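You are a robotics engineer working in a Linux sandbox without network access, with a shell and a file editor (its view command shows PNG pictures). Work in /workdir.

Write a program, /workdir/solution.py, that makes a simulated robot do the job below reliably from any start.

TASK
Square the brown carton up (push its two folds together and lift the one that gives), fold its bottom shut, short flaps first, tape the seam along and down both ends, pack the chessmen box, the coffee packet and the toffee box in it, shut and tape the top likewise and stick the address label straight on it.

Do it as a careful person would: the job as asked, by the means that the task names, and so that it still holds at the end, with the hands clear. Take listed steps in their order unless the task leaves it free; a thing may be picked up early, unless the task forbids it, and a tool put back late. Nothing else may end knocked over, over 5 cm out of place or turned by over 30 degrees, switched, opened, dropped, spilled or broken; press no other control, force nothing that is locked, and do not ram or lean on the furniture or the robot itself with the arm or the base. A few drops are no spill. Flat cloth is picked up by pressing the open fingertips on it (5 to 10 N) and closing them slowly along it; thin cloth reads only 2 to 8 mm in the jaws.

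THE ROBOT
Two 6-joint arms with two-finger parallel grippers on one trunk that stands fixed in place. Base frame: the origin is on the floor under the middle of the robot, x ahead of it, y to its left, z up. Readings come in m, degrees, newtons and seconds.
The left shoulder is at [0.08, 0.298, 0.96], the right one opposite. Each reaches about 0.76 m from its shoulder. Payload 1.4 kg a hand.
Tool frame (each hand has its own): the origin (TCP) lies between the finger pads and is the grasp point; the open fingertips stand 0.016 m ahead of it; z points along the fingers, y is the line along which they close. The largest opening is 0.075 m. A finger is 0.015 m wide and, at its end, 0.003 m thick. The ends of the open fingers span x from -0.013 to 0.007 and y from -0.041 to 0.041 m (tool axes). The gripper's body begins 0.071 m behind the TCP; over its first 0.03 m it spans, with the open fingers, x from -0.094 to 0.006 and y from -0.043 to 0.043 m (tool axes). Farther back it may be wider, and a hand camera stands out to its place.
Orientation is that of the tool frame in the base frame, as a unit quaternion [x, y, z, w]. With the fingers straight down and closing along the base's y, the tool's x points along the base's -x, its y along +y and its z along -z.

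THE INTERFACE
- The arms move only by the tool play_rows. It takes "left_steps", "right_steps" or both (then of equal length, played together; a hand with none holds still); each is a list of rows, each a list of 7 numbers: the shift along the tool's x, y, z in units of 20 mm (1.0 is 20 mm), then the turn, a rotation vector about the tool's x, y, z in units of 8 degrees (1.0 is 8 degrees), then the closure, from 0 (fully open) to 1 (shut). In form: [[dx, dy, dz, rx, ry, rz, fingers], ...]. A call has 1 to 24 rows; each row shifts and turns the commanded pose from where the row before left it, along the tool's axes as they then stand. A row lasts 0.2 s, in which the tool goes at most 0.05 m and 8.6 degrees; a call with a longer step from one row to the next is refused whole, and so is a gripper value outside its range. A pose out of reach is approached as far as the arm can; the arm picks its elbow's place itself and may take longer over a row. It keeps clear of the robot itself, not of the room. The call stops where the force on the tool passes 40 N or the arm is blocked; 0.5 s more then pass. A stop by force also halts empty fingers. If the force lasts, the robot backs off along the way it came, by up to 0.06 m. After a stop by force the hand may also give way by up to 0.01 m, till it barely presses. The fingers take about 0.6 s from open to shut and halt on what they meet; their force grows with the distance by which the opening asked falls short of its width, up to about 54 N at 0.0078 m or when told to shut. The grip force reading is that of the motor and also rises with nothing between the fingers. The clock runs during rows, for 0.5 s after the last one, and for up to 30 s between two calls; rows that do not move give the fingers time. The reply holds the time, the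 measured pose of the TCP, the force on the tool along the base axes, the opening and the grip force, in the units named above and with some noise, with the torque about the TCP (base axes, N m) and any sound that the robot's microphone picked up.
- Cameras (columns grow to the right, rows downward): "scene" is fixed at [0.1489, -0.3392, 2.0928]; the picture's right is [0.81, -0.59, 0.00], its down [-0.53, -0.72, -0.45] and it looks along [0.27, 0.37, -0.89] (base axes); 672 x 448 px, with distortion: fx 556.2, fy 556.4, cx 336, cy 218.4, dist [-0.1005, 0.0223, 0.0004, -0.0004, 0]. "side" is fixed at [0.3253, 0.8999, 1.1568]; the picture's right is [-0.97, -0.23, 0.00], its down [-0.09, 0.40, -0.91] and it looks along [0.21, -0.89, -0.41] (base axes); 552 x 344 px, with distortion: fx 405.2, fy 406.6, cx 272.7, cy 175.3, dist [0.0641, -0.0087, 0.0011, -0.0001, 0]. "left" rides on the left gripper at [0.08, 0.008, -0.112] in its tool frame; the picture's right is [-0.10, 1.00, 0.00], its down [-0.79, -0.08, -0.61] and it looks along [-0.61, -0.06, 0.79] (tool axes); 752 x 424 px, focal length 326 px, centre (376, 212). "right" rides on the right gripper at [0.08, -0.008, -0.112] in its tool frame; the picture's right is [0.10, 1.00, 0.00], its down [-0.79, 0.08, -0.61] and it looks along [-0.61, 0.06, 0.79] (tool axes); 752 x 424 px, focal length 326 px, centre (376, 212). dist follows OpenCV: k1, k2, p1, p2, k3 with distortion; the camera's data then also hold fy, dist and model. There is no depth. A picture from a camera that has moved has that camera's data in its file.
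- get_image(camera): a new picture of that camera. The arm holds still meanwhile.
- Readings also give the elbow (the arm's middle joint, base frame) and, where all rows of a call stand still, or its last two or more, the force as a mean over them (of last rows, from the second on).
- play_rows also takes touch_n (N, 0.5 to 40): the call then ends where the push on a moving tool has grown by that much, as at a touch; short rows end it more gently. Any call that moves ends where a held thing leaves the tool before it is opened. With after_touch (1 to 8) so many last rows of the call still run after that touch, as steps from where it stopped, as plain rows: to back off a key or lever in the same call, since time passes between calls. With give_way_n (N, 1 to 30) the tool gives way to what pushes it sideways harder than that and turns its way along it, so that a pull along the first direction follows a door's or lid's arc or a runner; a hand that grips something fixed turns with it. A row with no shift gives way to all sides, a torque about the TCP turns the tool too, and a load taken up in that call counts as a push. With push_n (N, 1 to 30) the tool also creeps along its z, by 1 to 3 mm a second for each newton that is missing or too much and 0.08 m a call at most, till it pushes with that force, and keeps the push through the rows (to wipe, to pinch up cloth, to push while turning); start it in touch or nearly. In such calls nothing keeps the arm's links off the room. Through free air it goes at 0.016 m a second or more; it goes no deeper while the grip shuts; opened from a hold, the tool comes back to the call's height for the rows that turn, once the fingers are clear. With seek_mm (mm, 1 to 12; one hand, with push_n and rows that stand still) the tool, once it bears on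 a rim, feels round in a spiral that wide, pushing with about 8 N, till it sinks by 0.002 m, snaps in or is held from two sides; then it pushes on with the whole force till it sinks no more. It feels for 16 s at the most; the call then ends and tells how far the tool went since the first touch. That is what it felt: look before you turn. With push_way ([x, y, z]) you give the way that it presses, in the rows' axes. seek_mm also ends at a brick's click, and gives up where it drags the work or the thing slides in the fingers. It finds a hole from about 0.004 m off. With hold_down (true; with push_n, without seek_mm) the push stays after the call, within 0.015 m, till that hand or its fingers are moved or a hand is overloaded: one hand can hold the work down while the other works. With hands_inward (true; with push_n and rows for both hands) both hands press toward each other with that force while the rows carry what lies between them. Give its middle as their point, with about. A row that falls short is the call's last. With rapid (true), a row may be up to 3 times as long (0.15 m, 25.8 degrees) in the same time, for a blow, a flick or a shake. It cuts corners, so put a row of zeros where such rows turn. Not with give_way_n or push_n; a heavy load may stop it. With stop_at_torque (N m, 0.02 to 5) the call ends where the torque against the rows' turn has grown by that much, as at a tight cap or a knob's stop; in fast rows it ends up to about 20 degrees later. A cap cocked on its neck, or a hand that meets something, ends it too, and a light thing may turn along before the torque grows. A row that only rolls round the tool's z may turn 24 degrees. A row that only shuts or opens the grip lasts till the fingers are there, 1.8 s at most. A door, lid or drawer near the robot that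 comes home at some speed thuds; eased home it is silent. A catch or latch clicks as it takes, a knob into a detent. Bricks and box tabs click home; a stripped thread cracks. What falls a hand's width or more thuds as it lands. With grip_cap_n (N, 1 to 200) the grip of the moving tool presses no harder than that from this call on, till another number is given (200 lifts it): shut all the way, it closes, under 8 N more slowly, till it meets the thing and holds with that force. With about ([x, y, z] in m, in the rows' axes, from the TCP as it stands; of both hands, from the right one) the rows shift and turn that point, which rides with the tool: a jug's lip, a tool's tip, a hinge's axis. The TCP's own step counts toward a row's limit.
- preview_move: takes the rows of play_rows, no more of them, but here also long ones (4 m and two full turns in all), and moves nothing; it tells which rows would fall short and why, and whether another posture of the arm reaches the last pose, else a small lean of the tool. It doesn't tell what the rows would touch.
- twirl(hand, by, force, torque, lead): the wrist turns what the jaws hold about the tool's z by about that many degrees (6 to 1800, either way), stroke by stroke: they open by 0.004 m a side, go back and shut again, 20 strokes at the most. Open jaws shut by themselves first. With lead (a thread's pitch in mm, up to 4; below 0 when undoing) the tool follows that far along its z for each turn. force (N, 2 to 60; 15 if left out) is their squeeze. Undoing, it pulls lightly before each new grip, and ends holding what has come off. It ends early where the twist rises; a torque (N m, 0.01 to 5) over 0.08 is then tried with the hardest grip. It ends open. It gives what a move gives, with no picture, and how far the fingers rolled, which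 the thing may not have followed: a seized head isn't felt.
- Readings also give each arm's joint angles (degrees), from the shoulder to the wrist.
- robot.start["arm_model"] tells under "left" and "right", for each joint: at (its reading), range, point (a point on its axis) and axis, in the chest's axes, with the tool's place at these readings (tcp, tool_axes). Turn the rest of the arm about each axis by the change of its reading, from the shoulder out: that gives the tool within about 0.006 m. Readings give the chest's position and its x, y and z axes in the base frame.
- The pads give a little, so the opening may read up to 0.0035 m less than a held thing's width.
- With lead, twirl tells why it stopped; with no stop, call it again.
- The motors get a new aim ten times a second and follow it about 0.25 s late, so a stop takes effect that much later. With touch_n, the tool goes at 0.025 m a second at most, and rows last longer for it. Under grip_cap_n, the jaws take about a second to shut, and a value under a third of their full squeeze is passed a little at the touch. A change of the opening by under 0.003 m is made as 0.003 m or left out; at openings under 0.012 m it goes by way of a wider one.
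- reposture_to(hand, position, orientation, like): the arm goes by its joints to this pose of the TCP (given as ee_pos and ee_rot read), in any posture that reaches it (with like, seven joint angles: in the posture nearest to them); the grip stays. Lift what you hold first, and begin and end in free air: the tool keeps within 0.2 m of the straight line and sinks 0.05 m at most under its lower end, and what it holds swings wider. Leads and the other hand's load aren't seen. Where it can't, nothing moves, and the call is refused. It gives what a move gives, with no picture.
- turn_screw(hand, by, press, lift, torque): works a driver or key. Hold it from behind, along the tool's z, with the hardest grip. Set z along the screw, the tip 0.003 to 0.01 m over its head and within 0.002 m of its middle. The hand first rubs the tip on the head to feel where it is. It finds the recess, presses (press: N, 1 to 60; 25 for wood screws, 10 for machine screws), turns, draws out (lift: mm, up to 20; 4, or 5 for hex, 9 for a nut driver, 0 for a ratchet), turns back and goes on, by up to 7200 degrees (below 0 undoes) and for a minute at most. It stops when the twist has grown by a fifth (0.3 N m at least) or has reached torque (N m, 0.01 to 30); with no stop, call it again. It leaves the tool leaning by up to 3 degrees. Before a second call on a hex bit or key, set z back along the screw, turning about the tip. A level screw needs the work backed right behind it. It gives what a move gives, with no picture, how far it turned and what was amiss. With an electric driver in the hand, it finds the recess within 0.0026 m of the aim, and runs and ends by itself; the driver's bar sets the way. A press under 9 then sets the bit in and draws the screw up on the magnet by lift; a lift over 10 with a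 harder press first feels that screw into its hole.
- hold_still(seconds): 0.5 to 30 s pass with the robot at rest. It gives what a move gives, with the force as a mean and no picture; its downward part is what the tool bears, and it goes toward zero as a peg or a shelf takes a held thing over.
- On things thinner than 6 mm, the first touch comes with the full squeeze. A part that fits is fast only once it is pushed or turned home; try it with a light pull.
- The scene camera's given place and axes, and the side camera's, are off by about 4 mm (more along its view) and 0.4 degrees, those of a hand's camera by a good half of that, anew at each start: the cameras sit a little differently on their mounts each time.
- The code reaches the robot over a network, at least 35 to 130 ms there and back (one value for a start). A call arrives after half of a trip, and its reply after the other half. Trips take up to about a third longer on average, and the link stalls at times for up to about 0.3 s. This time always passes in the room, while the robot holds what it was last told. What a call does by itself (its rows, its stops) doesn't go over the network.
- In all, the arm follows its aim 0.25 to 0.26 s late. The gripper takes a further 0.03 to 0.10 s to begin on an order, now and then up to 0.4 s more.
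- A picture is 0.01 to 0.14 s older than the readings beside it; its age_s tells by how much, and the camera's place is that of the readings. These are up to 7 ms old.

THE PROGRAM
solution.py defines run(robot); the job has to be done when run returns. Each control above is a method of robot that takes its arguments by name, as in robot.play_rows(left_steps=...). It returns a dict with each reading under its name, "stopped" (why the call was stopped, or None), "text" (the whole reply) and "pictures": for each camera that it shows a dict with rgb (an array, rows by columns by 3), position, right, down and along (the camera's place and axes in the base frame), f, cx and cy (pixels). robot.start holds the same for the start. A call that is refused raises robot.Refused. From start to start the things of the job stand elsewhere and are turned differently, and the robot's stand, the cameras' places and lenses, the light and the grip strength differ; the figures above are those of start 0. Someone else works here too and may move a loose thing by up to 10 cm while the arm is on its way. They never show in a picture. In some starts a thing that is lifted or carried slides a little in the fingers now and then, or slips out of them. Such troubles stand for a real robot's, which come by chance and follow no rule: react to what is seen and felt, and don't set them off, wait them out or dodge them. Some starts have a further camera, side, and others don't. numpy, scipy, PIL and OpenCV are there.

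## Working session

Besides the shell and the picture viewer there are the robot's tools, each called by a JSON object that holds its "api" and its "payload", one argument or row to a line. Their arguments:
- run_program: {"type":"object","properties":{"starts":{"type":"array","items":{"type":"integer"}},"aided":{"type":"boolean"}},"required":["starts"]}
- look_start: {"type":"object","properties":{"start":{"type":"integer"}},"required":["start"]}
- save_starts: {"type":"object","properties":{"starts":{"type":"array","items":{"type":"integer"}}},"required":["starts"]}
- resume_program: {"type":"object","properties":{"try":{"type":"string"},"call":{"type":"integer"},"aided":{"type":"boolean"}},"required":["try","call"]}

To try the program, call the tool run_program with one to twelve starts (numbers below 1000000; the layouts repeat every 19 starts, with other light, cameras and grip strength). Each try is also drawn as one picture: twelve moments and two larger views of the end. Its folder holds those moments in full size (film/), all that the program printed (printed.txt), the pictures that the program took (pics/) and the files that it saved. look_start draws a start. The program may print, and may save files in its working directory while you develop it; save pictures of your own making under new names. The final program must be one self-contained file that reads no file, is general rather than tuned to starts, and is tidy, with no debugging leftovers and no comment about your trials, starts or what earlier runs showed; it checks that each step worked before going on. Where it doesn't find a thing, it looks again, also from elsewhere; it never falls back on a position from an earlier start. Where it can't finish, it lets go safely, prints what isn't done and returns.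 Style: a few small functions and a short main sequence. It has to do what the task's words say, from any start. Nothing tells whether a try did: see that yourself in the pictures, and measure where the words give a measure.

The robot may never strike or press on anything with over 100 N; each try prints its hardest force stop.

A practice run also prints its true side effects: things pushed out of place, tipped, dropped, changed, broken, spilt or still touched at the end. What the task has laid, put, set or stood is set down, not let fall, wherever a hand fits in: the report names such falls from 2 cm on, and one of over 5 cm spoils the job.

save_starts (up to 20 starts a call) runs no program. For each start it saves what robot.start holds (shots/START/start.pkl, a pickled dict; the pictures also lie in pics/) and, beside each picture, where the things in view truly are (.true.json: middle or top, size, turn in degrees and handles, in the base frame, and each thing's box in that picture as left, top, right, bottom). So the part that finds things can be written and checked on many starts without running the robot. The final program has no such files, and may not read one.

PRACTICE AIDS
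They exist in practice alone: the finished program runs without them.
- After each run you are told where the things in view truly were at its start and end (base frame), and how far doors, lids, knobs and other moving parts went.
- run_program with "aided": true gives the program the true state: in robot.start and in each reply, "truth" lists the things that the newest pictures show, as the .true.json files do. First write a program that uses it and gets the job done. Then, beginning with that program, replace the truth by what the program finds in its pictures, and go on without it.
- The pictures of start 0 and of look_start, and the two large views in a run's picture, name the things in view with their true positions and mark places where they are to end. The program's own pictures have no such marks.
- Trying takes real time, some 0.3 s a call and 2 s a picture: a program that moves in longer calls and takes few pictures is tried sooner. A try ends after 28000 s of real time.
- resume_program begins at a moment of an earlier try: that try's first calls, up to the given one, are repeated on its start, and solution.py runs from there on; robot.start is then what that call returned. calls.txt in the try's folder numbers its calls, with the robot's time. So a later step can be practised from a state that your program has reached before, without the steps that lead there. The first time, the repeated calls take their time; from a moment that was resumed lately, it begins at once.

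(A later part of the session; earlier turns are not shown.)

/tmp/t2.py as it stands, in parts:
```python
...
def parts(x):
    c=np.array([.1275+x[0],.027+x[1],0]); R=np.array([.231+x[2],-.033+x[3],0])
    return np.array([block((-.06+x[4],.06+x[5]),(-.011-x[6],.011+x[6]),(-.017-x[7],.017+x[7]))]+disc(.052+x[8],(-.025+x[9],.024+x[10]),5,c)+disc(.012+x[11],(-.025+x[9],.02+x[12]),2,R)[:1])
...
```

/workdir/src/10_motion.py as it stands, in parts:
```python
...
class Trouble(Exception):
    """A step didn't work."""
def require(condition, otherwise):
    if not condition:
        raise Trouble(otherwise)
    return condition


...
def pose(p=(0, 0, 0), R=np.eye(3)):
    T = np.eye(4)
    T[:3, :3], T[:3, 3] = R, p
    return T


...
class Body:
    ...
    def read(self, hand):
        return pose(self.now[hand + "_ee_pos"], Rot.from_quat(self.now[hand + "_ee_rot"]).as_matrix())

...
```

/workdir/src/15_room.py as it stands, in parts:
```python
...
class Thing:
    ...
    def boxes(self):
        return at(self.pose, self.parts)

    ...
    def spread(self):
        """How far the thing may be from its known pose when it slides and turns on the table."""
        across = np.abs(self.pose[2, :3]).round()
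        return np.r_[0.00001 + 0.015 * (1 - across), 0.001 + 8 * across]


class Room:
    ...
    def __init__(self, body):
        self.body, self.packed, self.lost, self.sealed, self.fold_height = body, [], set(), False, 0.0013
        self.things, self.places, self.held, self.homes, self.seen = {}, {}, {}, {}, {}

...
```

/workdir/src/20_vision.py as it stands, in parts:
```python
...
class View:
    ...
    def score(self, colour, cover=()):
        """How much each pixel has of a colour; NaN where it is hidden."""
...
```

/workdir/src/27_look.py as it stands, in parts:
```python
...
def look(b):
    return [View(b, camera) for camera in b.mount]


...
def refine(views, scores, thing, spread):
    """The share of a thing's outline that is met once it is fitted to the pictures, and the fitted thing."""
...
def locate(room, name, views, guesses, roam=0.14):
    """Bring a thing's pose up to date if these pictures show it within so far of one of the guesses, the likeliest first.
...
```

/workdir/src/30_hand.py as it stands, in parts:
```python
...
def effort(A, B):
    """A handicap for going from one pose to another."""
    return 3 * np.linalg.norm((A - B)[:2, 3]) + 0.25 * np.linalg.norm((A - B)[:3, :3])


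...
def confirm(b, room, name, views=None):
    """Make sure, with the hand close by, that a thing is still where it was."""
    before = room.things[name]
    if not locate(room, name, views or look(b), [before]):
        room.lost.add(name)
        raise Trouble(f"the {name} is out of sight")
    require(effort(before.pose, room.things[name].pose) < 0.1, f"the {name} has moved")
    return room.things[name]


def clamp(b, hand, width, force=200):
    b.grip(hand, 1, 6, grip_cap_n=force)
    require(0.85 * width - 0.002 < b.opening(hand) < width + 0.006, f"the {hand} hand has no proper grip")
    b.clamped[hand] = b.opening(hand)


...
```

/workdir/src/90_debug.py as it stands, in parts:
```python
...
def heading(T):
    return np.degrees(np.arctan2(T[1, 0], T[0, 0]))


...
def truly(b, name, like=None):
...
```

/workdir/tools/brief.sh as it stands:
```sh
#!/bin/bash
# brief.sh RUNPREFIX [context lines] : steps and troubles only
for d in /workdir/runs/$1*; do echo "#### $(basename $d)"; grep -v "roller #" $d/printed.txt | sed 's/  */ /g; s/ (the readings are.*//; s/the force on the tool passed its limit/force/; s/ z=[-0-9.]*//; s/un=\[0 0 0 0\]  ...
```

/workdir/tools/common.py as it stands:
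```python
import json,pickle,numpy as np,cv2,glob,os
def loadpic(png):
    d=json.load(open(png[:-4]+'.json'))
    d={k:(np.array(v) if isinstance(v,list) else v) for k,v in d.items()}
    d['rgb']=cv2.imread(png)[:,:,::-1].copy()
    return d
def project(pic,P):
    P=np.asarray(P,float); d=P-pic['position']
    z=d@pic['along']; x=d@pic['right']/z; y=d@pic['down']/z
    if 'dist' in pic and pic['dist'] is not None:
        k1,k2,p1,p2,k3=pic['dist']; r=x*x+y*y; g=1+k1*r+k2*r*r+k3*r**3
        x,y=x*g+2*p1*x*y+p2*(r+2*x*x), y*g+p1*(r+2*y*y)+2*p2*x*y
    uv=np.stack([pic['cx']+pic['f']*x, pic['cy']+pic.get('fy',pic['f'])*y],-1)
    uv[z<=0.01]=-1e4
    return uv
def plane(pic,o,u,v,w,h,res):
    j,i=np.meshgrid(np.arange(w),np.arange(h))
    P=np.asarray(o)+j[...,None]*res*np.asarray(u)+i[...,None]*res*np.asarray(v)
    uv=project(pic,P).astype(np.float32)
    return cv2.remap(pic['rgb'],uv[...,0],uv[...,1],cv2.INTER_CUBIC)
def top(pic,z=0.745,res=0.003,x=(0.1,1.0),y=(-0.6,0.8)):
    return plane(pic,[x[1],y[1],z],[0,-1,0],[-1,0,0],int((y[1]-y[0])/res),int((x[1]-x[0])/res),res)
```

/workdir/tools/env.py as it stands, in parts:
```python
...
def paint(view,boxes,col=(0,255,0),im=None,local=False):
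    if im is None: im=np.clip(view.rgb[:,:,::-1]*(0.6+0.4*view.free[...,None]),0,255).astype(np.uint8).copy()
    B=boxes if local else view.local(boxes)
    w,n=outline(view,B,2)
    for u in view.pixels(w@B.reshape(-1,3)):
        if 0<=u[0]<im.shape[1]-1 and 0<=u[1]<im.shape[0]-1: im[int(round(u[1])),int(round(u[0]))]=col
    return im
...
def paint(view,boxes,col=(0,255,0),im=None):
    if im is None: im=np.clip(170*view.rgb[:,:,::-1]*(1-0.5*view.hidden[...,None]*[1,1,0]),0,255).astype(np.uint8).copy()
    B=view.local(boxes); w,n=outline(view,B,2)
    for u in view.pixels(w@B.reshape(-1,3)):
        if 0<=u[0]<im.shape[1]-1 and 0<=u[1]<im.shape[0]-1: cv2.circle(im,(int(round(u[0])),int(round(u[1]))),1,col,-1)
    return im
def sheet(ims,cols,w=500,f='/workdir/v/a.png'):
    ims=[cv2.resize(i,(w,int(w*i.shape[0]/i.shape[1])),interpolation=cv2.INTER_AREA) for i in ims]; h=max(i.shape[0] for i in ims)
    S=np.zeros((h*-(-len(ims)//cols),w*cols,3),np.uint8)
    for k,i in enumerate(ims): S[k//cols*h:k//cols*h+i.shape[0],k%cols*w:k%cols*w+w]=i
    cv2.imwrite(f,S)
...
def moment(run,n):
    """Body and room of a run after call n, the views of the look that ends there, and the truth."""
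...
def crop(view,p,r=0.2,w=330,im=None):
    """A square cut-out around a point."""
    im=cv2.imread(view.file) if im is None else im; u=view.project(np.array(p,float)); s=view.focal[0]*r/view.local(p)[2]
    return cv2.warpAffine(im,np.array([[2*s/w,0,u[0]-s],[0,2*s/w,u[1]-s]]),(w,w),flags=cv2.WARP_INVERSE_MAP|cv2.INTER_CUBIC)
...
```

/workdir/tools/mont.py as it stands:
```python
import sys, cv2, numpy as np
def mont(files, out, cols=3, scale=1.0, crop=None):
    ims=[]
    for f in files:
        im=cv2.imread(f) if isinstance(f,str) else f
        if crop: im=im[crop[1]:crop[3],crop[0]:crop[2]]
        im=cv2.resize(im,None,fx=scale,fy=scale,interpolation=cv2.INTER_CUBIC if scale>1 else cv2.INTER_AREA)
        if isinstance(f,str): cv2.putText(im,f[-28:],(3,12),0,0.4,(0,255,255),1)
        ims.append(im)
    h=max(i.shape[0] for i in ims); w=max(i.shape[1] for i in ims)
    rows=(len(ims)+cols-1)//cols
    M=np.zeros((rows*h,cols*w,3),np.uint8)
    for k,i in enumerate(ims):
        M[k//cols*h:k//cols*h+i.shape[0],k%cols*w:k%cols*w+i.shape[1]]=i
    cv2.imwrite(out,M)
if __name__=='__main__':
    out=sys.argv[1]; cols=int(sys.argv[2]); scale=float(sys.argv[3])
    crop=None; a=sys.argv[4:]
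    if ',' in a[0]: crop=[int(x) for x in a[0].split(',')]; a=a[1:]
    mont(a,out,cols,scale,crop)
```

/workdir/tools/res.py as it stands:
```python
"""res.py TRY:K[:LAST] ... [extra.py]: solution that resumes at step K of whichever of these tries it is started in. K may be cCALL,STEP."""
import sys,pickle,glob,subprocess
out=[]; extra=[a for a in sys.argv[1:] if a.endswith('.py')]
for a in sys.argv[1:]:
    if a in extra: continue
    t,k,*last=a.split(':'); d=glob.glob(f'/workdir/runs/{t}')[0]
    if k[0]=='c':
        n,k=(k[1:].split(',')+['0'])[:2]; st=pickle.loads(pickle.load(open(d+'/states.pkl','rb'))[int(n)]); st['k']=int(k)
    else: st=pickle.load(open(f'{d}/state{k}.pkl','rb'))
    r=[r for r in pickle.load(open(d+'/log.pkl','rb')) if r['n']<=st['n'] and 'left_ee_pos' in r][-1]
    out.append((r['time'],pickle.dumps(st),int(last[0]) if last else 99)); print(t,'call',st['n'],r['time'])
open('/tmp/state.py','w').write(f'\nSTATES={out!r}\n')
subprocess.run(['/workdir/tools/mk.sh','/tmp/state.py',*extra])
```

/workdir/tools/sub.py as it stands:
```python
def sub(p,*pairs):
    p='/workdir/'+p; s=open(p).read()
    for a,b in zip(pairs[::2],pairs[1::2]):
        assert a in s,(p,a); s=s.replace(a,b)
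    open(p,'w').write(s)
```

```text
truly, at the start (base frame, m): brown carton middle [0.325, 0.24, 0.742], turned -90.0 degrees; chessmen box middle [0.47, -0.14, 0.761], turned 0.0 degrees; brown carton inside top [0.28, 0.24, 0.818], turned -90.0 degrees; coffee packet middle [0.452, -0.257, 0.76], turned 89.0 degrees; toffee box middle [0.553, -0.035, 0.757], turned 98.0 degrees; address label middle [0.255, -0.205, 0.815], turned -90.0 degrees; brown carton left wall middle [0.325, 0.275, 0.748], turned to 2.0 degrees (shut 90.0, open 0.0); brown carton front top flap middle [0.414, 0.24, 0.742], turned to 0.0 degrees (shut 90.0, open 0.0); brown carton left top flap middle [0.41, 0.275, 0.748], turned to 0.0 degrees (shut 90.0, open 0.0); brown carton back wall middle [0.325, 0.09, 0.751], turned to 178.0 degrees (shut 90.0, open 0.0); brown carton front bottom flap middle [0.236, 0.24, 0.742], turned to 0.0 degrees (shut 90.0, open 0.0); brown carton left bottom flap middle [0.24, 0.275, 0.748], turned to 0.0 degrees (shut 90.0, open 0.0); brown carton back top flap middle [0.414, 0.09, 0.751], turned to 0.0 degrees (shut 90.0, open 0.0); brown carton back bottom flap middle [0.236, 0.09, 0.751], turned to 0.0 degrees (shut 90.0, open 0.0); brown carton right top flap middle [0.41, 0.055, 0.744], turned to -0.0 degrees (shut 90.0, open 0.0); label feeder middle [0.281, -0.205, 0.777], turned -90.0 degrees
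truly, at the end (base frame, m): brown carton middle [0.465, 0.067, 0.792], turned -133.0 degrees; chessmen box middle [0.423, 0.07, 0.768], turned 44.0 degrees; brown carton inside top [0.409, 0.12, 0.748], turned -133.0 degrees; coffee packet middle [0.37, 0.117, 0.767], turned 45.0 degrees; toffee box middle [0.386, 0.096, 0.805], turned 47.0 degrees; address label middle [0.42, 0.101, 0.845], turned -43.0 degrees; brown carton back top flap middle [0.378, 0.142, 0.843], turned to 90.3 degrees (shut 90.0, open 0.0); label feeder middle [0.307, -0.197, 0.777], turned -78.0 degrees; brown carton back wall middle [0.35, 0.168, 0.792], turned to 92.2 degrees (shut 90.0, open 0.0); brown carton left top flap middle [0.459, 0.17, 0.839], turned to 90.0 degrees (shut 90.0, open 0.0); red tape gun middle [0.4, 0.491, 0.769], turned 10.0 degrees; brown carton left wall middle [0.484, 0.199, 0.792], turned to 87.8 degrees (shut 90.0, open 0.0); brown carton front top flap middle [0.438, 0.093, 0.843], turned to 90.3 degrees (shut 90.0, open 0.0); brown carton right top flap middle [0.356, 0.065, 0.839], turned to 90.0 degrees (shut 90.0, open 0.0); brown carton back bottom flap middle [0.378, 0.142, 0.742], turned to 90.0 degrees (shut 90.0, open 0.0); brown carton right wall middle [0.331, 0.036, 0.792], turned to 87.8 degrees (shut 90.0, open 0.0)
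truly, parts that move: brown carton left wall turns from 90 (shut) to 0 (open) degrees: 2 at the start, 2 to 135 on the way, 87.8 at the end; brown carton front top flap turns from 90 (shut) to 0 (open) degrees: 0 at the start, -10.4 to 90.3 on the way, 90.3 at the end; brown carton left top flap turns from 90 (shut) to 0 (open) degrees: 0 at the start, 0 to 146.6 on the way, 90 at the end; brown carton back wall turns from 90 (shut) to 0 (open) degrees: 178 at the start, 45 to 178 on the way, 92.2 at the end; brown carton front bottom flap turns from 90 (shut) to 0 (open) degrees: 0 at the start, -0.3 to 90.3 on the way, 90 at the end; brown carton left bottom flap turns from 90 (shut) to 0 (open) degrees: 0 at the start, 0 to 146.4 on the way, 89.7 at the end; brown carton back top flap turns from 90 (shut) to 0 (open) degrees: 0 at the start, -3.3 to 90.5 on the way, 90.3 at the end; brown carton back bottom flap turns from 90 (shut) to 0 (open) degrees: 0 at the start, -11.6 to 90.3 on the way, 90 at the end

start 195: the program ran to its end; ended at 1234 s after 678 calls; force stops 0; side effects: none; picture: runs/122_start195/film.png
truly, at the start (base frame, m): brown carton middle [0.331, 0.289, 0.742], turned -113.0 degrees; chessmen box middle [0.564, -0.133, 0.761], turned 157.0 degrees; brown carton inside top [0.29, 0.306, 0.818], turned -113.0 degrees; coffee packet middle [0.321, -0.343, 0.76], turned -177.0 degrees; toffee box middle [0.531, -0.004, 0.757], turned -156.0 degrees; address label middle [0.313, -0.091, 0.815], turned -98.0 degrees; brown carton left top flap middle [0.423, 0.288, 0.748], turned to 0.0 degrees (shut 90.0, open 0.0); brown carton left wall middle [0.344, 0.321, 0.748], turned to 2.0 degrees (shut 90.0, open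 0.0); brown carton front top flap middle [0.413, 0.254, 0.742], turned to 0.0 degrees (shut 90.0, open 0.0); brown carton left bottom flap middle [0.266, 0.354, 0.748], turned to 0.0 degrees (shut 90.0, open 0.0); brown carton front bottom flap middle [0.249, 0.323, 0.742], turned to 0.0 degrees (shut 90.0, open 0.0); brown carton back top flap middle [0.354, 0.116, 0.751], turned to 0.0 degrees (shut 90.0, open 0.0); brown carton back wall middle [0.272, 0.151, 0.751], turned to 178.0 degrees (shut 90.0, open 0.0); brown carton back bottom flap middle [0.191, 0.185, 0.751], turned to 0.0 degrees (shut 90.0, open 0.0); leaflet middle [0.65, 0.276, 0.873], turned -89.0 degrees; red tape gun middle [0.366, 0.519, 0.769], turned 5.0 degrees
truly, at the end (base frame, m): brown carton middle [0.451, 0.078, 0.792], turned -137.0 degrees; chessmen box middle [0.41, 0.085, 0.768], turned -140.0 degrees; brown carton inside top [0.399, 0.134, 0.748], turned -137.0 degrees; coffee packet middle [0.363, 0.135, 0.767], turned -138.0 degrees; toffee box middle [0.381, 0.115, 0.805], turned -136.0 degrees; address label middle [0.416, 0.112, 0.845], turned -47.0 degrees; brown carton back top flap middle [0.375, 0.164, 0.843], turned to 90.3 degrees (shut 90.0, open 0.0); brown carton back wall middle [0.349, 0.192, 0.792], turned to 88.8 degrees (shut 90.0, open 0.0); brown carton left top flap middle [0.453, 0.186, 0.837], turned to 93.0 degrees (shut 90.0, open 0.0); red tape gun middle [0.364, 0.522, 0.769], turned 5.0 degrees; label feeder middle [0.359, -0.092, 0.777], turned -87.0 degrees; brown carton left wall middle [0.482, 0.211, 0.792], turned to 91.2 degrees (shut 90.0, open 0.0); brown carton front top flap middle [0.425, 0.106, 0.843], turned to 90.3 degrees (shut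 90.0, open 0.0); brown carton right top flap middle [0.347, 0.084, 0.839], turned to 90.0 degrees (shut 90.0, open 0.0); brown carton back bottom flap middle [0.375, 0.164, 0.742], turned to 90.0 degrees (shut 90.0, open 0.0); brown carton left bottom flap middle [0.453, 0.186, 0.745], turned to 89.7 degrees (shut 90.0, open 0.0)
truly, parts that move: brown carton left top flap turns from 90 (shut) to 0 (open) degrees: 0 at the start, 0 to 153.7 on the way, 93 at the end; brown carton left wall turns from 90 (shut) to 0 (open) degrees: 2 at the start, 2 to 135 on the way, 91.2 at the end; brown carton front top flap turns from 90 (shut) to 0 (open) degrees: 0 at the start, -11.4 to 90.3 on the way, 90.3 at the end; brown carton left bottom flap turns from 90 (shut) to 0 (open) degrees: 0 at the start, 0 to 150.9 on the way, 89.7 at the end; brown carton front bottom flap turns from 90 (shut) to 0 (open) degrees: 0 at the start, -0.4 to 90.5 on the way, 90 at the end; brown carton back top flap turns from 90 (shut) to 0 (open) degrees: 0 at the start, -3.2 to 90.5 on the way, 90.3 at the end; brown carton back wall turns from 90 (shut) to 0 (open) degrees: 178 at the start, 45 to 178 on the way, 88.8 at the end; brown carton back bottom flap turns from 90 (shut) to 0 (open) degrees: 0 at the start, -12.3 to 90.3 on the way, 90 at the end

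start 198: the program ran to its end; ended at 1082 s after 609 calls; force stops 0; side effects: none; picture: runs/122_start198/film.png
truly, at the start (base frame, m): brown carton middle [0.545, 0.235, 0.742], turned -107.0 degrees; chessmen box middle [0.688, -0.228, 0.761], turned 63.0 degrees; brown carton inside top [0.502, 0.248, 0.818], turned -107.0 degrees; coffee packet middle [0.535, -0.287, 0.76], turned -176.0 degrees; toffee box middle [0.671, 0.063, 0.757], turned 94.0 degrees; address label middle [0.444, -0.13, 0.815], turned -82.0 degrees; brown carton back bottom flap middle [0.415, 0.118, 0.751], turned to 0.0 degrees (shut 90.0, open 0.0); brown carton right bottom flap middle [0.408, 0.083, 0.744], turned to -0.0 degrees (shut 90.0, open 0.0); brown carton front bottom flap middle [0.46, 0.261, 0.742], turned to 0.0 degrees (shut 90.0, open 0.0); brown carton back wall middle [0.5, 0.091, 0.751], turned to 178.0 degrees (shut 90.0, open 0.0); brown carton left bottom flap middle [0.474, 0.293, 0.748], turned to 0.0 degrees (shut 90.0, open 0.0); brown carton right wall middle [0.489, 0.058, 0.744], turned to 2.0 degrees (shut 90.0, open 0.0); brown carton left wall middle [0.555, 0.268, 0.748], turned to 2.0 degrees (shut 90.0, open 0.0); brown carton back top flap middle [0.585, 0.065, 0.751], turned to 0.0 degrees (shut 90.0, open 0.0); label feeder middle [0.47, -0.126, 0.777], turned -82.0 degrees; brown carton front top flap middle [0.629, 0.208, 0.742], turned to 0.0 degrees (shut 90.0, open 0.0)
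truly, at the end (base frame, m): brown carton middle [0.463, 0.06, 0.792], turned -134.0 degrees; chessmen box middle [0.419, 0.061, 0.768], turned -137.0 degrees; brown carton inside top [0.407, 0.113, 0.748], turned -134.0 degrees; coffee packet middle [0.368, 0.11, 0.767], turned -135.0 degrees; toffee box middle [0.384, 0.09, 0.805], turned 48.0 degrees; address label middle [0.424, 0.093, 0.845], turned -43.0 degrees; brown carton back top flap middle [0.375, 0.135, 0.843], turned to 90.3 degrees (shut 90.0, open 0.0); brown carton left top flap middle [0.457, 0.163, 0.839], turned to 90.0 degrees (shut 90.0, open 0.0); brown carton back wall middle [0.347, 0.161, 0.792], turned to 92.6 degrees (shut 90.0, open 0.0); brown carton left wall middle [0.482, 0.192, 0.792], turned to 87.4 degrees (shut 90.0, open 0.0); brown carton front top flap middle [0.435, 0.086, 0.843], turned to 90.3 degrees (shut 90.0, open 0.0); brown carton right top flap middle [0.353, 0.058, 0.839], turned to 90.0 degrees (shut 90.0, open 0.0); label feeder middle [0.47, -0.126, 0.777], turned -82.0 degrees; red tape gun middle [0.481, 0.478, 0.769], turned 9.0 degrees; brown carton back bottom flap middle [0.375, 0.135, 0.742], turned to 90.0 degrees (shut 90.0, open 0.0); brown carton left bottom flap middle [0.457, 0.163, 0.745], turned to 89.7 degrees (shut 90.0, open 0.0)
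truly, parts that move: brown carton back bottom flap turns from 90 (shut) to 0 (open) degrees: 0 at the start, -11.1 to 90.3 on the way, 90 at the end; brown carton right bottom flap turns from 90 (shut) to 0 (open) degrees: -0 at the start, -0 to 97.2 on the way, 89.7 at the end; brown carton front bottom flap turns from 90 (shut) to 0 (open) degrees: 0 at the start, 0 to 90.3 on the way, 90 at the end; brown carton back wall turns from 90 (shut) to 0 (open) degrees: 178 at the start, 45 to 178 on the way, 92.6 at the end; brown carton left bottom flap turns from 90 (shut) to 0 (open) degrees: 0 at the start, 0 to 148 on the way, 89.7 at the end; brown carton right wall turns from 90 (shut) to 0 (open) degrees: 2 at the start, 2 to 135 on the way, 87.4 at the end; brown carton left wall turns from 90 (shut) to 0 (open) degrees: 2 at the start, 2 to 135 on the way, 87.4 at the end; brown carton back top flap turns from 90 (shut) to 0 (open) degrees: 0 at the start, -4.5 to 90.4 on the way, 90.3 at the end

start 201: the program ran to its end; ended at 1211 s after 700 calls; force stops 0; side effects: none; picture: runs/122_start201/film.png
truly, at the start (base frame, m): brown carton middle [0.525, 0.29, 0.742], turned -90.0 degrees; chessmen box middle [0.776, -0.11, 0.761], turned -76.0 degrees; brown carton inside top [0.48, 0.29, 0.818], turned -90.0 degrees; coffee packet middle [0.633, -0.195, 0.76], turned -89.0 degrees; toffee box middle [0.748, 0.07, 0.757], turned -9.0 degrees; address label middle [0.455, -0.155, 0.815], turned -90.0 degrees; brown carton back bottom flap middle [0.436, 0.14, 0.751], turned to 0.0 degrees (shut 90.0, open 0.0); brown carton front bottom flap middle [0.436, 0.29, 0.742], turned to 0.0 degrees (shut 90.0, open 0.0);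 brown carton left bottom flap middle [0.44, 0.325, 0.748], turned to 0.0 degrees (shut 90.0, open 0.0); brown carton right bottom flap middle [0.44, 0.105, 0.744], turned to -0.0 degrees (shut 90.0, open 0.0); brown carton back wall middle [0.525, 0.14, 0.751], turned to 178.0 degrees (shut 90.0, open 0.0); brown carton left wall middle [0.525, 0.325, 0.748], turned to 2.0 degrees (shut 90.0, open 0.0); brown carton right wall middle [0.525, 0.105, 0.744], turned to 2.0 degrees (shut 90.0, open 0.0); brown carton back top flap middle [0.614, 0.14, 0.751], turned to 0.0 degrees (shut 90.0, open 0.0); brown carton front top flap middle [0.614, 0.29, 0.742], turned to 0.0 degrees (shut 90.0, open 0.0); brown carton left top flap middle [0.61, 0.325, 0.748], turned to 0.0 degrees (shut 90.0, open 0.0)
truly, at the end (base frame, m): brown carton middle [0.506, 0.061, 0.792], turned -138.0 degrees; chessmen box middle [0.464, 0.067, 0.768], turned -141.0 degrees; brown carton inside top [0.455, 0.118, 0.748], turned -138.0 degrees; coffee packet middle [0.419, 0.121, 0.766], turned -140.0 degrees; toffee box middle [0.435, 0.096, 0.806], turned -137.0 degrees; address label middle [0.467, 0.096, 0.845], turned -48.0 degrees; brown carton back top flap middle [0.424, 0.142, 0.843], turned to 90.3 degrees (shut 90.0, open 0.0); brown carton back wall middle [0.399, 0.17, 0.792], turned to 92.6 degrees (shut 90.0, open 0.0); brown carton left top flap middle [0.508, 0.164, 0.837], turned to 92.8 degrees (shut 90.0, open 0.0); label feeder middle [0.481, -0.155, 0.777], turned -90.0 degrees; brown carton right top flap middle [0.397, 0.067, 0.839], turned to 90.0 degrees (shut 90.0, open 0.0); brown carton left wall middle [0.536, 0.19, 0.792], turned to 87.4 degrees (shut 90.0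, open 0.0); brown carton front top flap middle [0.481, 0.089, 0.843], turned to 90.3 degrees (shut 90.0, open 0.0); brown carton back bottom flap middle [0.424, 0.142, 0.742], turned to 90.0 degrees (shut 90.0, open 0.0); brown carton right wall middle [0.369, 0.041, 0.792], turned to 87.4 degrees (shut 90.0, open 0.0); brown carton left bottom flap middle [0.508, 0.164, 0.745], turned to 89.7 degrees (shut 90.0, open 0.0)
truly, parts that move: brown carton back bottom flap turns from 90 (shut) to 0 (open) degrees: 0 at the start, -11.3 to 90.3 on the way, 90 at the end; brown carton front bottom flap turns from 90 (shut) to 0 (open) degrees: 0 at the start, -1.8 to 90.4 on the way, 90 at the end; brown carton left bottom flap turns from 90 (shut) to 0 (open) degrees: 0 at the start, -0.8 to 148.4 on the way, 89.7 at the end; brown carton right bottom flap turns from 90 (shut) to 0 (open) degrees: -0 at the start, -0 to 98.7 on the way, 89.7 at the end; brown carton back wall turns from 90 (shut) to 0 (open) degrees: 178 at the start, 45 to 178 on the way, 92.6 at the end; brown carton left wall turns from 90 (shut) to 0 (open) degrees: 2 at the start, 2 to 135 on the way, 87.4 at the end; brown carton right wall turns from 90 (shut) to 0 (open) degrees: 2 at the start, 2 to 135 on the way, 87.4 at the end; brown carton back top flap turns from 90 (shut) to 0 (open) degrees: 0 at the start, -4.2 to 90.4 on the way, 90.3 at the end
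```

```bash
cd /workdir; tools/brief.sh 122 0 14; grep -v "roller #" runs/122_start174/printed.txt | cut -c1-170 | sed -n '/== 8/,$p' | head -50; grep -n "see #.*chess\|^==" runs/122_start174/printed.txt | cut -c1-140 | head -30
```

```text
#### 122_start172
 hangs 1.03 [ 1.9 -0.8 -0.8 0. -0.1 -0.7 0.1]
 label off [0.006 1.181]
== 13 put the tape gun back #589 t=1076 cpu=55
#### 122_start173
 hangs 1.04 [-2.1 -0.5 -0.9 -0.5 -0.7 -1.2 0.4]
 label off [0.008 0.437]
== 13 put the tape gun back #573 t=1074 cpu=51
#### 122_start174
Trouble: the chessmen box is out of sight
 at pack/shift/pick/confirm #319 [75.0, 74.5] snap
Trouble: the chessmen box is out of sight
 at pack/shift/pick/confirm #328 [75.0, 74.5] snap
Trouble: the chessmen box is out of sight
 at pack/shift/pick/confirm #337 [75.0, 74.5] snap
Trouble: the chessmen box is out of sight
 at pack/shift/pick/confirm #346 [75.0, 74.5] snap
Trouble: the chessmen box is out of sight
 at pack/shift/pick/confirm #355 [75.0, 74.5] snap
Trouble: the chessmen box is out of sight
 at pack/shift/pick/confirm #364 [75.0, 74.5] snap
Not done: pack the chessmen box; pack the coffee packet; pack the toffee box; shut and tape the top; stick the label on; put the tape gun back
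== 8 pack the chessmen box #295 t=589 cpu=36
#### 122_start177
 hangs 1.0 [-11. 1.8 6. -0.7 -1.6 0.1 0.6]
 label off [0.005 0.329]
== 13 put the tape gun back #558 t=1006 cpu=48
#### 122_start178
 hangs 1.02 [-0.1 0.5 -4.1 -0.1 -0.4 -0.7 1.3]
 label off [0.005 1.558]
== 13 put the tape gun back #609 t=1125 cpu=50
#### 122_start186
Trouble: stopped in row 1 (right hand): the held thing left the tool; the commanded pose is now the measured one
 at step/make_room/shift/put/travel/swing/play #102 [50.8, 39.2] 
Trouble: stopped in row 3 (left hand): the held thing left the tool; the commanded pose is now the measured one
 at pack/shift/put/travel/swing/play #440 [17.2, 75.2] snap
 hangs 0.99 [ 1.2 0.2 -1.2 -0.3 -0.6 -0.5 0.1]
 label off [0.001 0.379]
== 13 put the tape gun back #624 t=1089 cpu=55
#### 122_start187
Trouble: the toffee box has moved
 at step/make_room/shift/pick/confirm/require #104 [50.9, 74.9] 
Trouble: stopped in row 3 (right hand): the held thing left the tool; the commanded pose is now the measured one
 at pack/shift/put/travel/swing/play #318 [74.9, 25.3] snap
 hangs 1.0 [-5.3 2.1 4.4 -0.7 -3.8 -0.5 0.4]
 label off [0.006 0.043]
== 13 put the tape gun back #589 t=1048 cpu=51
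#### 122_start190
Trouble: the chessmen box is out of sight
 at pack/shift/pick/confirm #312 [75.0, 74.5] snap
 hangs 1.01 [ 0.1 -0.7 0.8 -0.1 0.3 -1.6 0.4]
 label off [0.005 0.521]
== 13 put the tape gun back #562 t=1021 cpu=51
#### 122_start194
 hangs 1.01 [-5.7 0.5 2.3 -0.1 -1.7 -0.9 0.3]
 label off [0.008 0.432]
== 13 put the tape gun back #640 t=1173 cpu=54
#### 122_start195
Trouble: the gun has moved
 at step/make_room/park_gun/move_gun/pick/confirm/require #311 [52.9, 74.9] snap
 hangs 1.03 [ 2.5 -0.2 -1.7 -0.2 -1.1 -1.1 0.6]
 label off [0.005 0.509]
== 13 put the tape gun back #658 t=1213 cpu=63
#### 122_start198
 hangs 1.15 [ 2.3 0.8 1.3 -0.3 -1.1 -0.9 0.4]
 label off [0.004 0.013]
== 13 put the tape gun back #589 t=1061 cpu=50
#### 122_start201
 hangs 1.0 [ 1.5 0.3 0.3 -0.5 -0.4 -1.1 0.6]
 label off [0.002 0.477]
== 13 put the tape gun back #680 t=1190 cpu=66
== 8 pack the chessmen box #295 t=589 cpu=36
  see #301 carton met=0.94/1 [0.397 0.107 0.794] yaw=48.9 z=1.00 a=92 un=[90 90 90 90] ov=[1 3 1 1] err=[ 7 -1  1] 0.8 a-1
  bring right 0 [0.397 0.107 0.794] yaw=48.9 z=1.00 a=92 un=[90 90 90 90] ov=[1 3 1 1] -> [0.38 0.24] (1.0, 0.04)
  see #305 carton met=0.96/1 [0.398 0.107 0.794] yaw=48.4 z=1.00 a=92 un=[90 90 90 90] ov=[1 3 1 1] err=[ 7 -1  1] 0.3 a-1
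 held #307 [0.391 0.106 0.793] yaw=48.4 z=1.00 a=93 un=[90 90 90 90] ov=[1 1 1 0] | r [ 0 -2 -2] 0d F=[-2 -1  1] o=2.5 
  see #313 carton met=0.98/1 [0.38  0.244 0.794] yaw=49.2 z=1.00 a=91 un=[90 90 90 90] ov=[1 3 2 1] err=[ 6 -1  1] 0.9 a-1
  see #319 chessm met=0.45/3 [ 0.652 -0.356  0.761] yaw=-2 err=[-1 -3  0] -0.9
Trouble: the chessmen box is out of sight
   at pack/shift/pick/confirm #319 [75.0, 74.5] snap
  see #324 carton met=0.87/1 [0.379 0.245 0.794] yaw=49.6 z=1.00 a=91 un=[90 90 90 90] ov=[1 3 2 1] err=[ 5 -1  1] 1.3 a-2
  see #324 gun met=0.20/3 [0.26  0.634 0.769] yaw=-25 
  see #328 chessm met=0.40/3 [ 0.658 -0.357  0.761] yaw=-1 err=[ 5 -4  0] 0.2
Trouble: the chessmen box is out of sight
   at pack/shift/pick/confirm #328 [75.0, 74.5] snap
  see #333 carton met=0.86/1 [0.379 0.245 0.794] yaw=49.4 z=1.00 a=91 un=[90 90 90 90] ov=[1 3 2 0] err=[5 0 1] 1.2 a-2
  see #333 gun met=0.20/3 [0.259 0.634 0.769] yaw=-25 
  see #337 chessm met=0.31/3 [ 0.656 -0.355  0.761] yaw=-2 err=[ 3 -2  0] -0.6
Trouble: the chessmen box is out of sight
   at pack/shift/pick/confirm #337 [75.0, 74.5] snap
  see #342 carton met=0.88/1 [0.379 0.245 0.794] yaw=49.2 z=1.00 a=91 un=[90 90 90 90] ov=[1 3 2 0] err=[5 0 1] 1.0 a-2
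  see #342 gun met=0.40/3 [0.342 0.774 0.769] yaw=28 
  see #346 chessm met=0.39/3 [ 0.64  -0.389  0.761] yaw=-79 err=[-13 -36   0] -78.4
Trouble: the chessmen box is out of sight
   at pack/shift/pick/confirm #346 [75.0, 74.5] snap
  see #351 carton met=0.87/1 [0.379 0.245 0.794] yaw=49.1 z=1.00 a=90 un=[90 90 90 90] ov=[2 2 3 0] err=[5 0 1] 0.9 a-2
  see #351 gun met=0.35/3 [0.341 0.775 0.769] yaw=28 
  see #355 chessm met=0.39/3 [ 0.64  -0.39   0.761] yaw=-80 err=[-13 -37   0] -79.1
Trouble: the chessmen box is out of sight
   at pack/shift/pick/confirm #355 [75.0, 74.5] snap
  see #360 carton met=0.90/1 [0.379 0.245 0.794] yaw=49.0 z=1.00 a=91 un=[90 90 90 90] ov=[2 2 3 0] err=[ 6 -1  1] 0.7 a-2
  see #360 gun met=0.20/3 [0.261 0.633 0.769] yaw=-25 
  see #364 chessm met=0.41/3 [ 0.637 -0.391  0.761] yaw=-82 err=[-16 -38   0] -81.3
Trouble: the chessmen box is out of sight
   at pack/shift/pick/confirm #364 [75.0, 74.5] snap
Not done: pack the chessmen box; pack the coffee packet; pack the toffee box; shut and tape the top; stick the label on; put the tape gun back
                                                                                                                                                                          
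1:== 0 find the things #0 t=0 cpu=0
5:== 1 plan the work #77 t=192 cpu=18
9:== 2 lay the carton ready #77 t=192 cpu=18
18:  see #111 chessm met=0.76/1 [ 0.57  -0.361  0.761] yaw=0 err=[13 -1  0] 0.3
19:== 3 square the carton #112 t=240 cpu=24
31:== 4 stand it up #144 t=307 cpu=26
38:== 5 shut and tape the bottom #163 t=332 cpu=28
71:== 6 lay the carton on its side #254 t=528 cpu=32
78:== 7 stand it on its bottom #273 t=561 cpu=35
85:== 8 pack the chessmen box #295 t=589 cpu=36
91:  see #319 chessm met=0.45/3 [ 0.652 -0.356  0.761] yaw=-2 err=[-1 -3  0] -0.9
96:  see #328 chessm met=0.40/3 [ 0.658 -0.357  0.761] yaw=-1 err=[ 5 -4  0] 0.2
101:  see #337 chessm met=0.31/3 [ 0.656 -0.355  0.761] yaw=-2 err=[ 3 -2  0] -0.6
106:  see #346 chessm met=0.39/3 [ 0.64  -0.389  0.761] yaw=-79 err=[-13 -36   0] -78.4
111:  see #355 chessm met=0.39/3 [ 0.64  -0.39   0.761] yaw=-80 err=[-13 -37   0] -79.1
116:  see #364 chessm met=0.41/3 [ 0.637 -0.391  0.761] yaw=-82 err=[-16 -38   0] -81.3
```

```bash
cd /workdir && cat > /tmp/g.py <<'E'
exec(open('tools/env.py').read())
ims=[]
for run,n in (('122_start174',319),('122_start174',346),('122_start190',312)):
    b,room,V,T=moment(run,n); name='chessmen box'; t=truly(b,name) or room.things[name]; g=room.things[name]
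    print(run,n,'true',t.pose[:3,3],heading(t.pose),'guess',g.pose[:3,3].round(3),heading(g.pose),[v.camera for v in V], room.things['table'].parts[0,[0,7],:2].ravel())
    for v in V:
        s=v.score('wood'); im=paint(v,g.boxes())
        S=cv2.cvtColor(np.uint8(255*np.nan_to_num(s,nan=0.4)),cv2.COLOR_GRAY2BGR)
        if v.camera!='left': ims+=[crop(v,t.pose[:3,3],0.16,300,im),crop(v,t.pose[:3,3],0.16,300,S)]
        print('  ',v.camera,round(refine([v],[s],g,g.spread())[0],2))
sheet(ims,4,300)
E
python3 /tmp/g.py; grep "see #31" runs/122_start190/printed.txt | cut -c1-120
```

```text
122_start174 319 true [ 0.653 -0.353  0.761] -1.0 guess [ 0.562 -0.36   0.761] -0.22054645651504212 ['scene', 'right', 'left'] [ 0.2   -0.435  1.     0.785]
   scene 0.0
   right 0.4
   left 0.22
122_start174 346 true [ 0.653 -0.353  0.761] -1.0 guess [ 0.658 -0.353  0.761] -1.6376529832961144 ['scene', 'right', 'left'] [ 0.2   -0.435  1.     0.785]
   scene 0.0
   right 0.15
   left 0.76
122_start190 312 true [0.626 0.053 0.761] -21.0 guess [ 0.64  -0.038  0.761] -18.01320804519532 ['scene', 'right', 'left'] [ 0.285 -0.375  1.     0.815]
   scene 0.0
   right 0.2
   left 0.18
  see #312 chessm met=0.28/3 [0.641 0.052 0.761] yaw=-3 err=[15 -1  0] 18.2
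  see #317 carton met=0.96/1 [0.383 0.256 0.794] yaw=48.5 z=1.00 a=92 un=[90 90 90 90] ov=[3 3 3 1] err=[-4  5  1] 0.4 a
  see #317 coffee met=1.00/1 [ 0.633 -0.198  0.76 ] yaw=-22 err=[-9  5  0] 0.2
```

View /workdir/v/a.png

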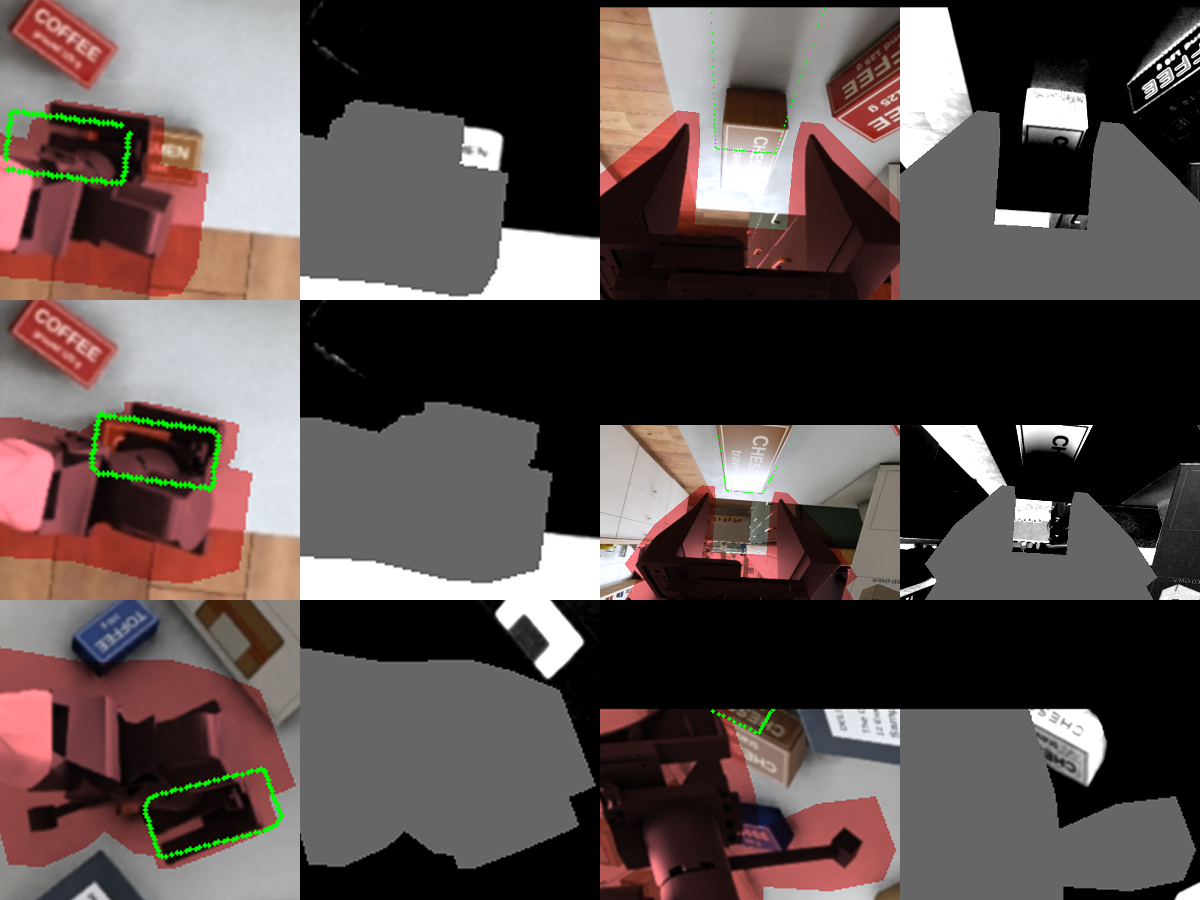

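```bash
cd /workdir && python3 - <<'E'
exec(open('tools/sub.py').read())
sub('src/30_hand.py','''    """Make sure, with the hand close by, that a thing is still where it was."""
    before = room.things[name]
    if not locate(room, name, views or look(b), [before]):
        room.lost.add(name)
        raise Trouble(f"the {name} is out of sight")
    require(effort(before.pose, room.things[name].pose) < 0.1, f"the {name} has moved")
    return room.things[name]
''','''    """Make sure, with the hand close by, that a thing is still where it was.

    Glare or the hand may hide it, so a doubt that a look with free hands has just disproved doesn't count again."""
    before, doubted = room.things[name], room.doubted.pop(name, None)
    disproved = doubted and name not in room.lost and effort(doubted.pose, before.pose) < 0.1
    found = locate(room, name, views or look(b), [before])
    if not found or effort(before.pose, room.things[name].pose) > 0.1:
        room.doubted[name] = before
        if not (found or disproved):
            room.lost.add(name)
        require(disproved, f"the {name} has moved" if found else f"the {name} is out of sight")
        room.things[name] = before
    return room.things[name]
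''')
sub('src/15_room.py','self.things, self.places, self.held, self.homes, self.seen = {}, {}, {}, {}, {}','self.things, self.places, self.held, self.homes, self.seen, self.doubted = {}, {}, {}, {}, {}, {}')
E
grep -n "confirm(" src/*.py | cut -c1-150; python3 tools/res.py 122_start174:8
```

```text
src/30_hand.py:24:def confirm(b, room, name, views=None):
src/30_hand.py:67:    thing = confirm(b, room, name)
src/30_hand.py:114:    confirm(b, room, name)
src/35_square.py:76:    flat = confirm(b, room, "carton")
src/40_handle.py:25:    T = confirm(b, room, "carton").flap(side) @ grip
src/40_handle.py:91:    carton = confirm(b, room, "carton")
src/40_handle.py:123:    carton = confirm(b, room, "carton")
src/50_tape.py:142:    room.sealed = bare_spots(views, confirm(b, room, "carton", views)) < 2
src/55_goods.py:97:    inside, over = partial(lowered, confirm(b, room, "carton"), good), max(0.055, floor + 0.03)
src/60_label.py:61:    ahead = confirm(b, room, "label").pose[:3, 0]
src/60_label.py:100:    way = list(confirm(b, room, "label").pose @ plan.take @ plan.grip)
src/60_label.py:141:    grip, place = seen_pinch(b, room, [v for v in views if v.camera != "right"]), confirm(b, room, "carton", views).pose @ STUCK
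122_start174 call 295 588.7
```

{"api": "resume_program", "payload": {
  "try": "122_start174",
  "call": 295,
  "aided": true
}}

```text
start 174: the program ran to its end; ended at 1080 s after 289 calls; force stops 0; side effects: none; picture: runs/123_start174/film.png
truly, at the start (base frame, m): brown carton middle [0.431, 0.234, 0.742], turned -87.0 degrees; chessmen box middle [0.481, -0.118, 0.761], turned -4.0 degrees; brown carton inside top [0.386, 0.231, 0.818], turned -87.0 degrees; coffee packet middle [0.539, -0.245, 0.76], turned -29.0 degrees; toffee box middle [0.281, -0.108, 0.757], turned 12.0 degrees; address label middle [0.356, -0.275, 0.815], turned -88.0 degrees; brown carton front bottom flap middle [0.342, 0.229, 0.742], turned to 0.0 degrees (shut 90.0, open 0.0); brown carton left bottom flap middle [0.344, 0.264, 0.748], turned to 0.0 degrees (shut 90.0, open 0.0); brown carton left wall middle [0.429, 0.269, 0.748], turned to 2.0 degrees (shut 90.0, open 0.0); brown carton back bottom flap middle [0.35, 0.079, 0.751], turned to 0.0 degrees (shut 90.0, open 0.0); label feeder middle [0.382, -0.274, 0.777], turned -88.0 degrees; brown carton back wall middle [0.439, 0.084, 0.751], turned to 178.0 degrees (shut 90.0, open 0.0); brown carton right bottom flap middle [0.356, 0.044, 0.744], turned to -0.0 degrees (shut 90.0, open 0.0); brown carton right wall middle [0.441, 0.049, 0.744], turned to 2.0 degrees (shut 90.0, open 0.0); brown carton left top flap middle [0.514, 0.273, 0.748], turned to 0.0 degrees (shut 90.0, open 0.0); brown carton front top flap middle [0.52, 0.238, 0.742], turned to 0.0 degrees (shut 90.0, open 0.0)
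truly, at the end (base frame, m): brown carton middle [0.449, 0.064, 0.792], turned -133.0 degrees; chessmen box middle [0.41, 0.069, 0.768], turned -136.0 degrees; brown carton inside top [0.393, 0.117, 0.748], turned -133.0 degrees; coffee packet middle [0.358, 0.118, 0.766], turned -136.0 degrees; toffee box middle [0.373, 0.092, 0.806], turned 46.0 degrees; address label middle [0.407, 0.092, 0.845], turned -43.0 degrees; brown carton back top flap middle [0.361, 0.139, 0.843], turned to 90.3 degrees (shut 90.0, open 0.0); brown carton left top flap middle [0.443, 0.167, 0.836], turned to 94.6 degrees (shut 90.0, open 0.0); brown carton back wall middle [0.333, 0.165, 0.792], turned to 92.6 degrees (shut 90.0, open 0.0); label feeder middle [0.382, -0.274, 0.777], turned -88.0 degrees; red tape gun middle [0.399, 0.493, 0.769], turned 16.0 degrees; brown carton left wall middle [0.468, 0.196, 0.792], turned to 87.4 degrees (shut 90.0, open 0.0); brown carton front top flap middle [0.421, 0.09, 0.843], turned to 90.3 degrees (shut 90.0, open 0.0); brown carton right top flap middle [0.339, 0.062, 0.839], turned to 90.0 degrees (shut 90.0, open 0.0); brown carton back bottom flap middle [0.361, 0.139, 0.742], turned to 90.0 degrees (shut 90.0, open 0.0); brown carton left bottom flap middle [0.443, 0.167, 0.745], turned to 89.7 degrees (shut 90.0, open 0.0)
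truly, parts that move: brown carton front bottom flap turns from 90 (shut) to 0 (open) degrees: 0 at the start, -1 to 90.4 on the way, 90 at the end; brown carton left bottom flap turns from 90 (shut) to 0 (open) degrees: 0 at the start, 0 to 151.5 on the way, 89.7 at the end; brown carton left wall turns from 90 (shut) to 0 (open) degrees: 2 at the start, 2 to 135 on the way, 87.4 at the end; brown carton back bottom flap turns from 90 (shut) to 0 (open) degrees: 0 at the start, -11.7 to 90.3 on the way, 90 at the end; brown carton back wall turns from 90 (shut) to 0 (open) degrees: 178 at the start, 45 to 178 on the way, 92.6 at the end; brown carton right bottom flap turns from 90 (shut) to 0 (open) degrees: -0 at the start, -0 to 99.3 on the way, 89.7 at the end; brown carton right wall turns from 90 (shut) to 0 (open) degrees: 2 at the start, 2 to 135 on the way, 87.4 at the end; brown carton left top flap turns from 90 (shut) to 0 (open) degrees: 0 at the start, 0 to 156.4 on the way, 94.6 at the end
```

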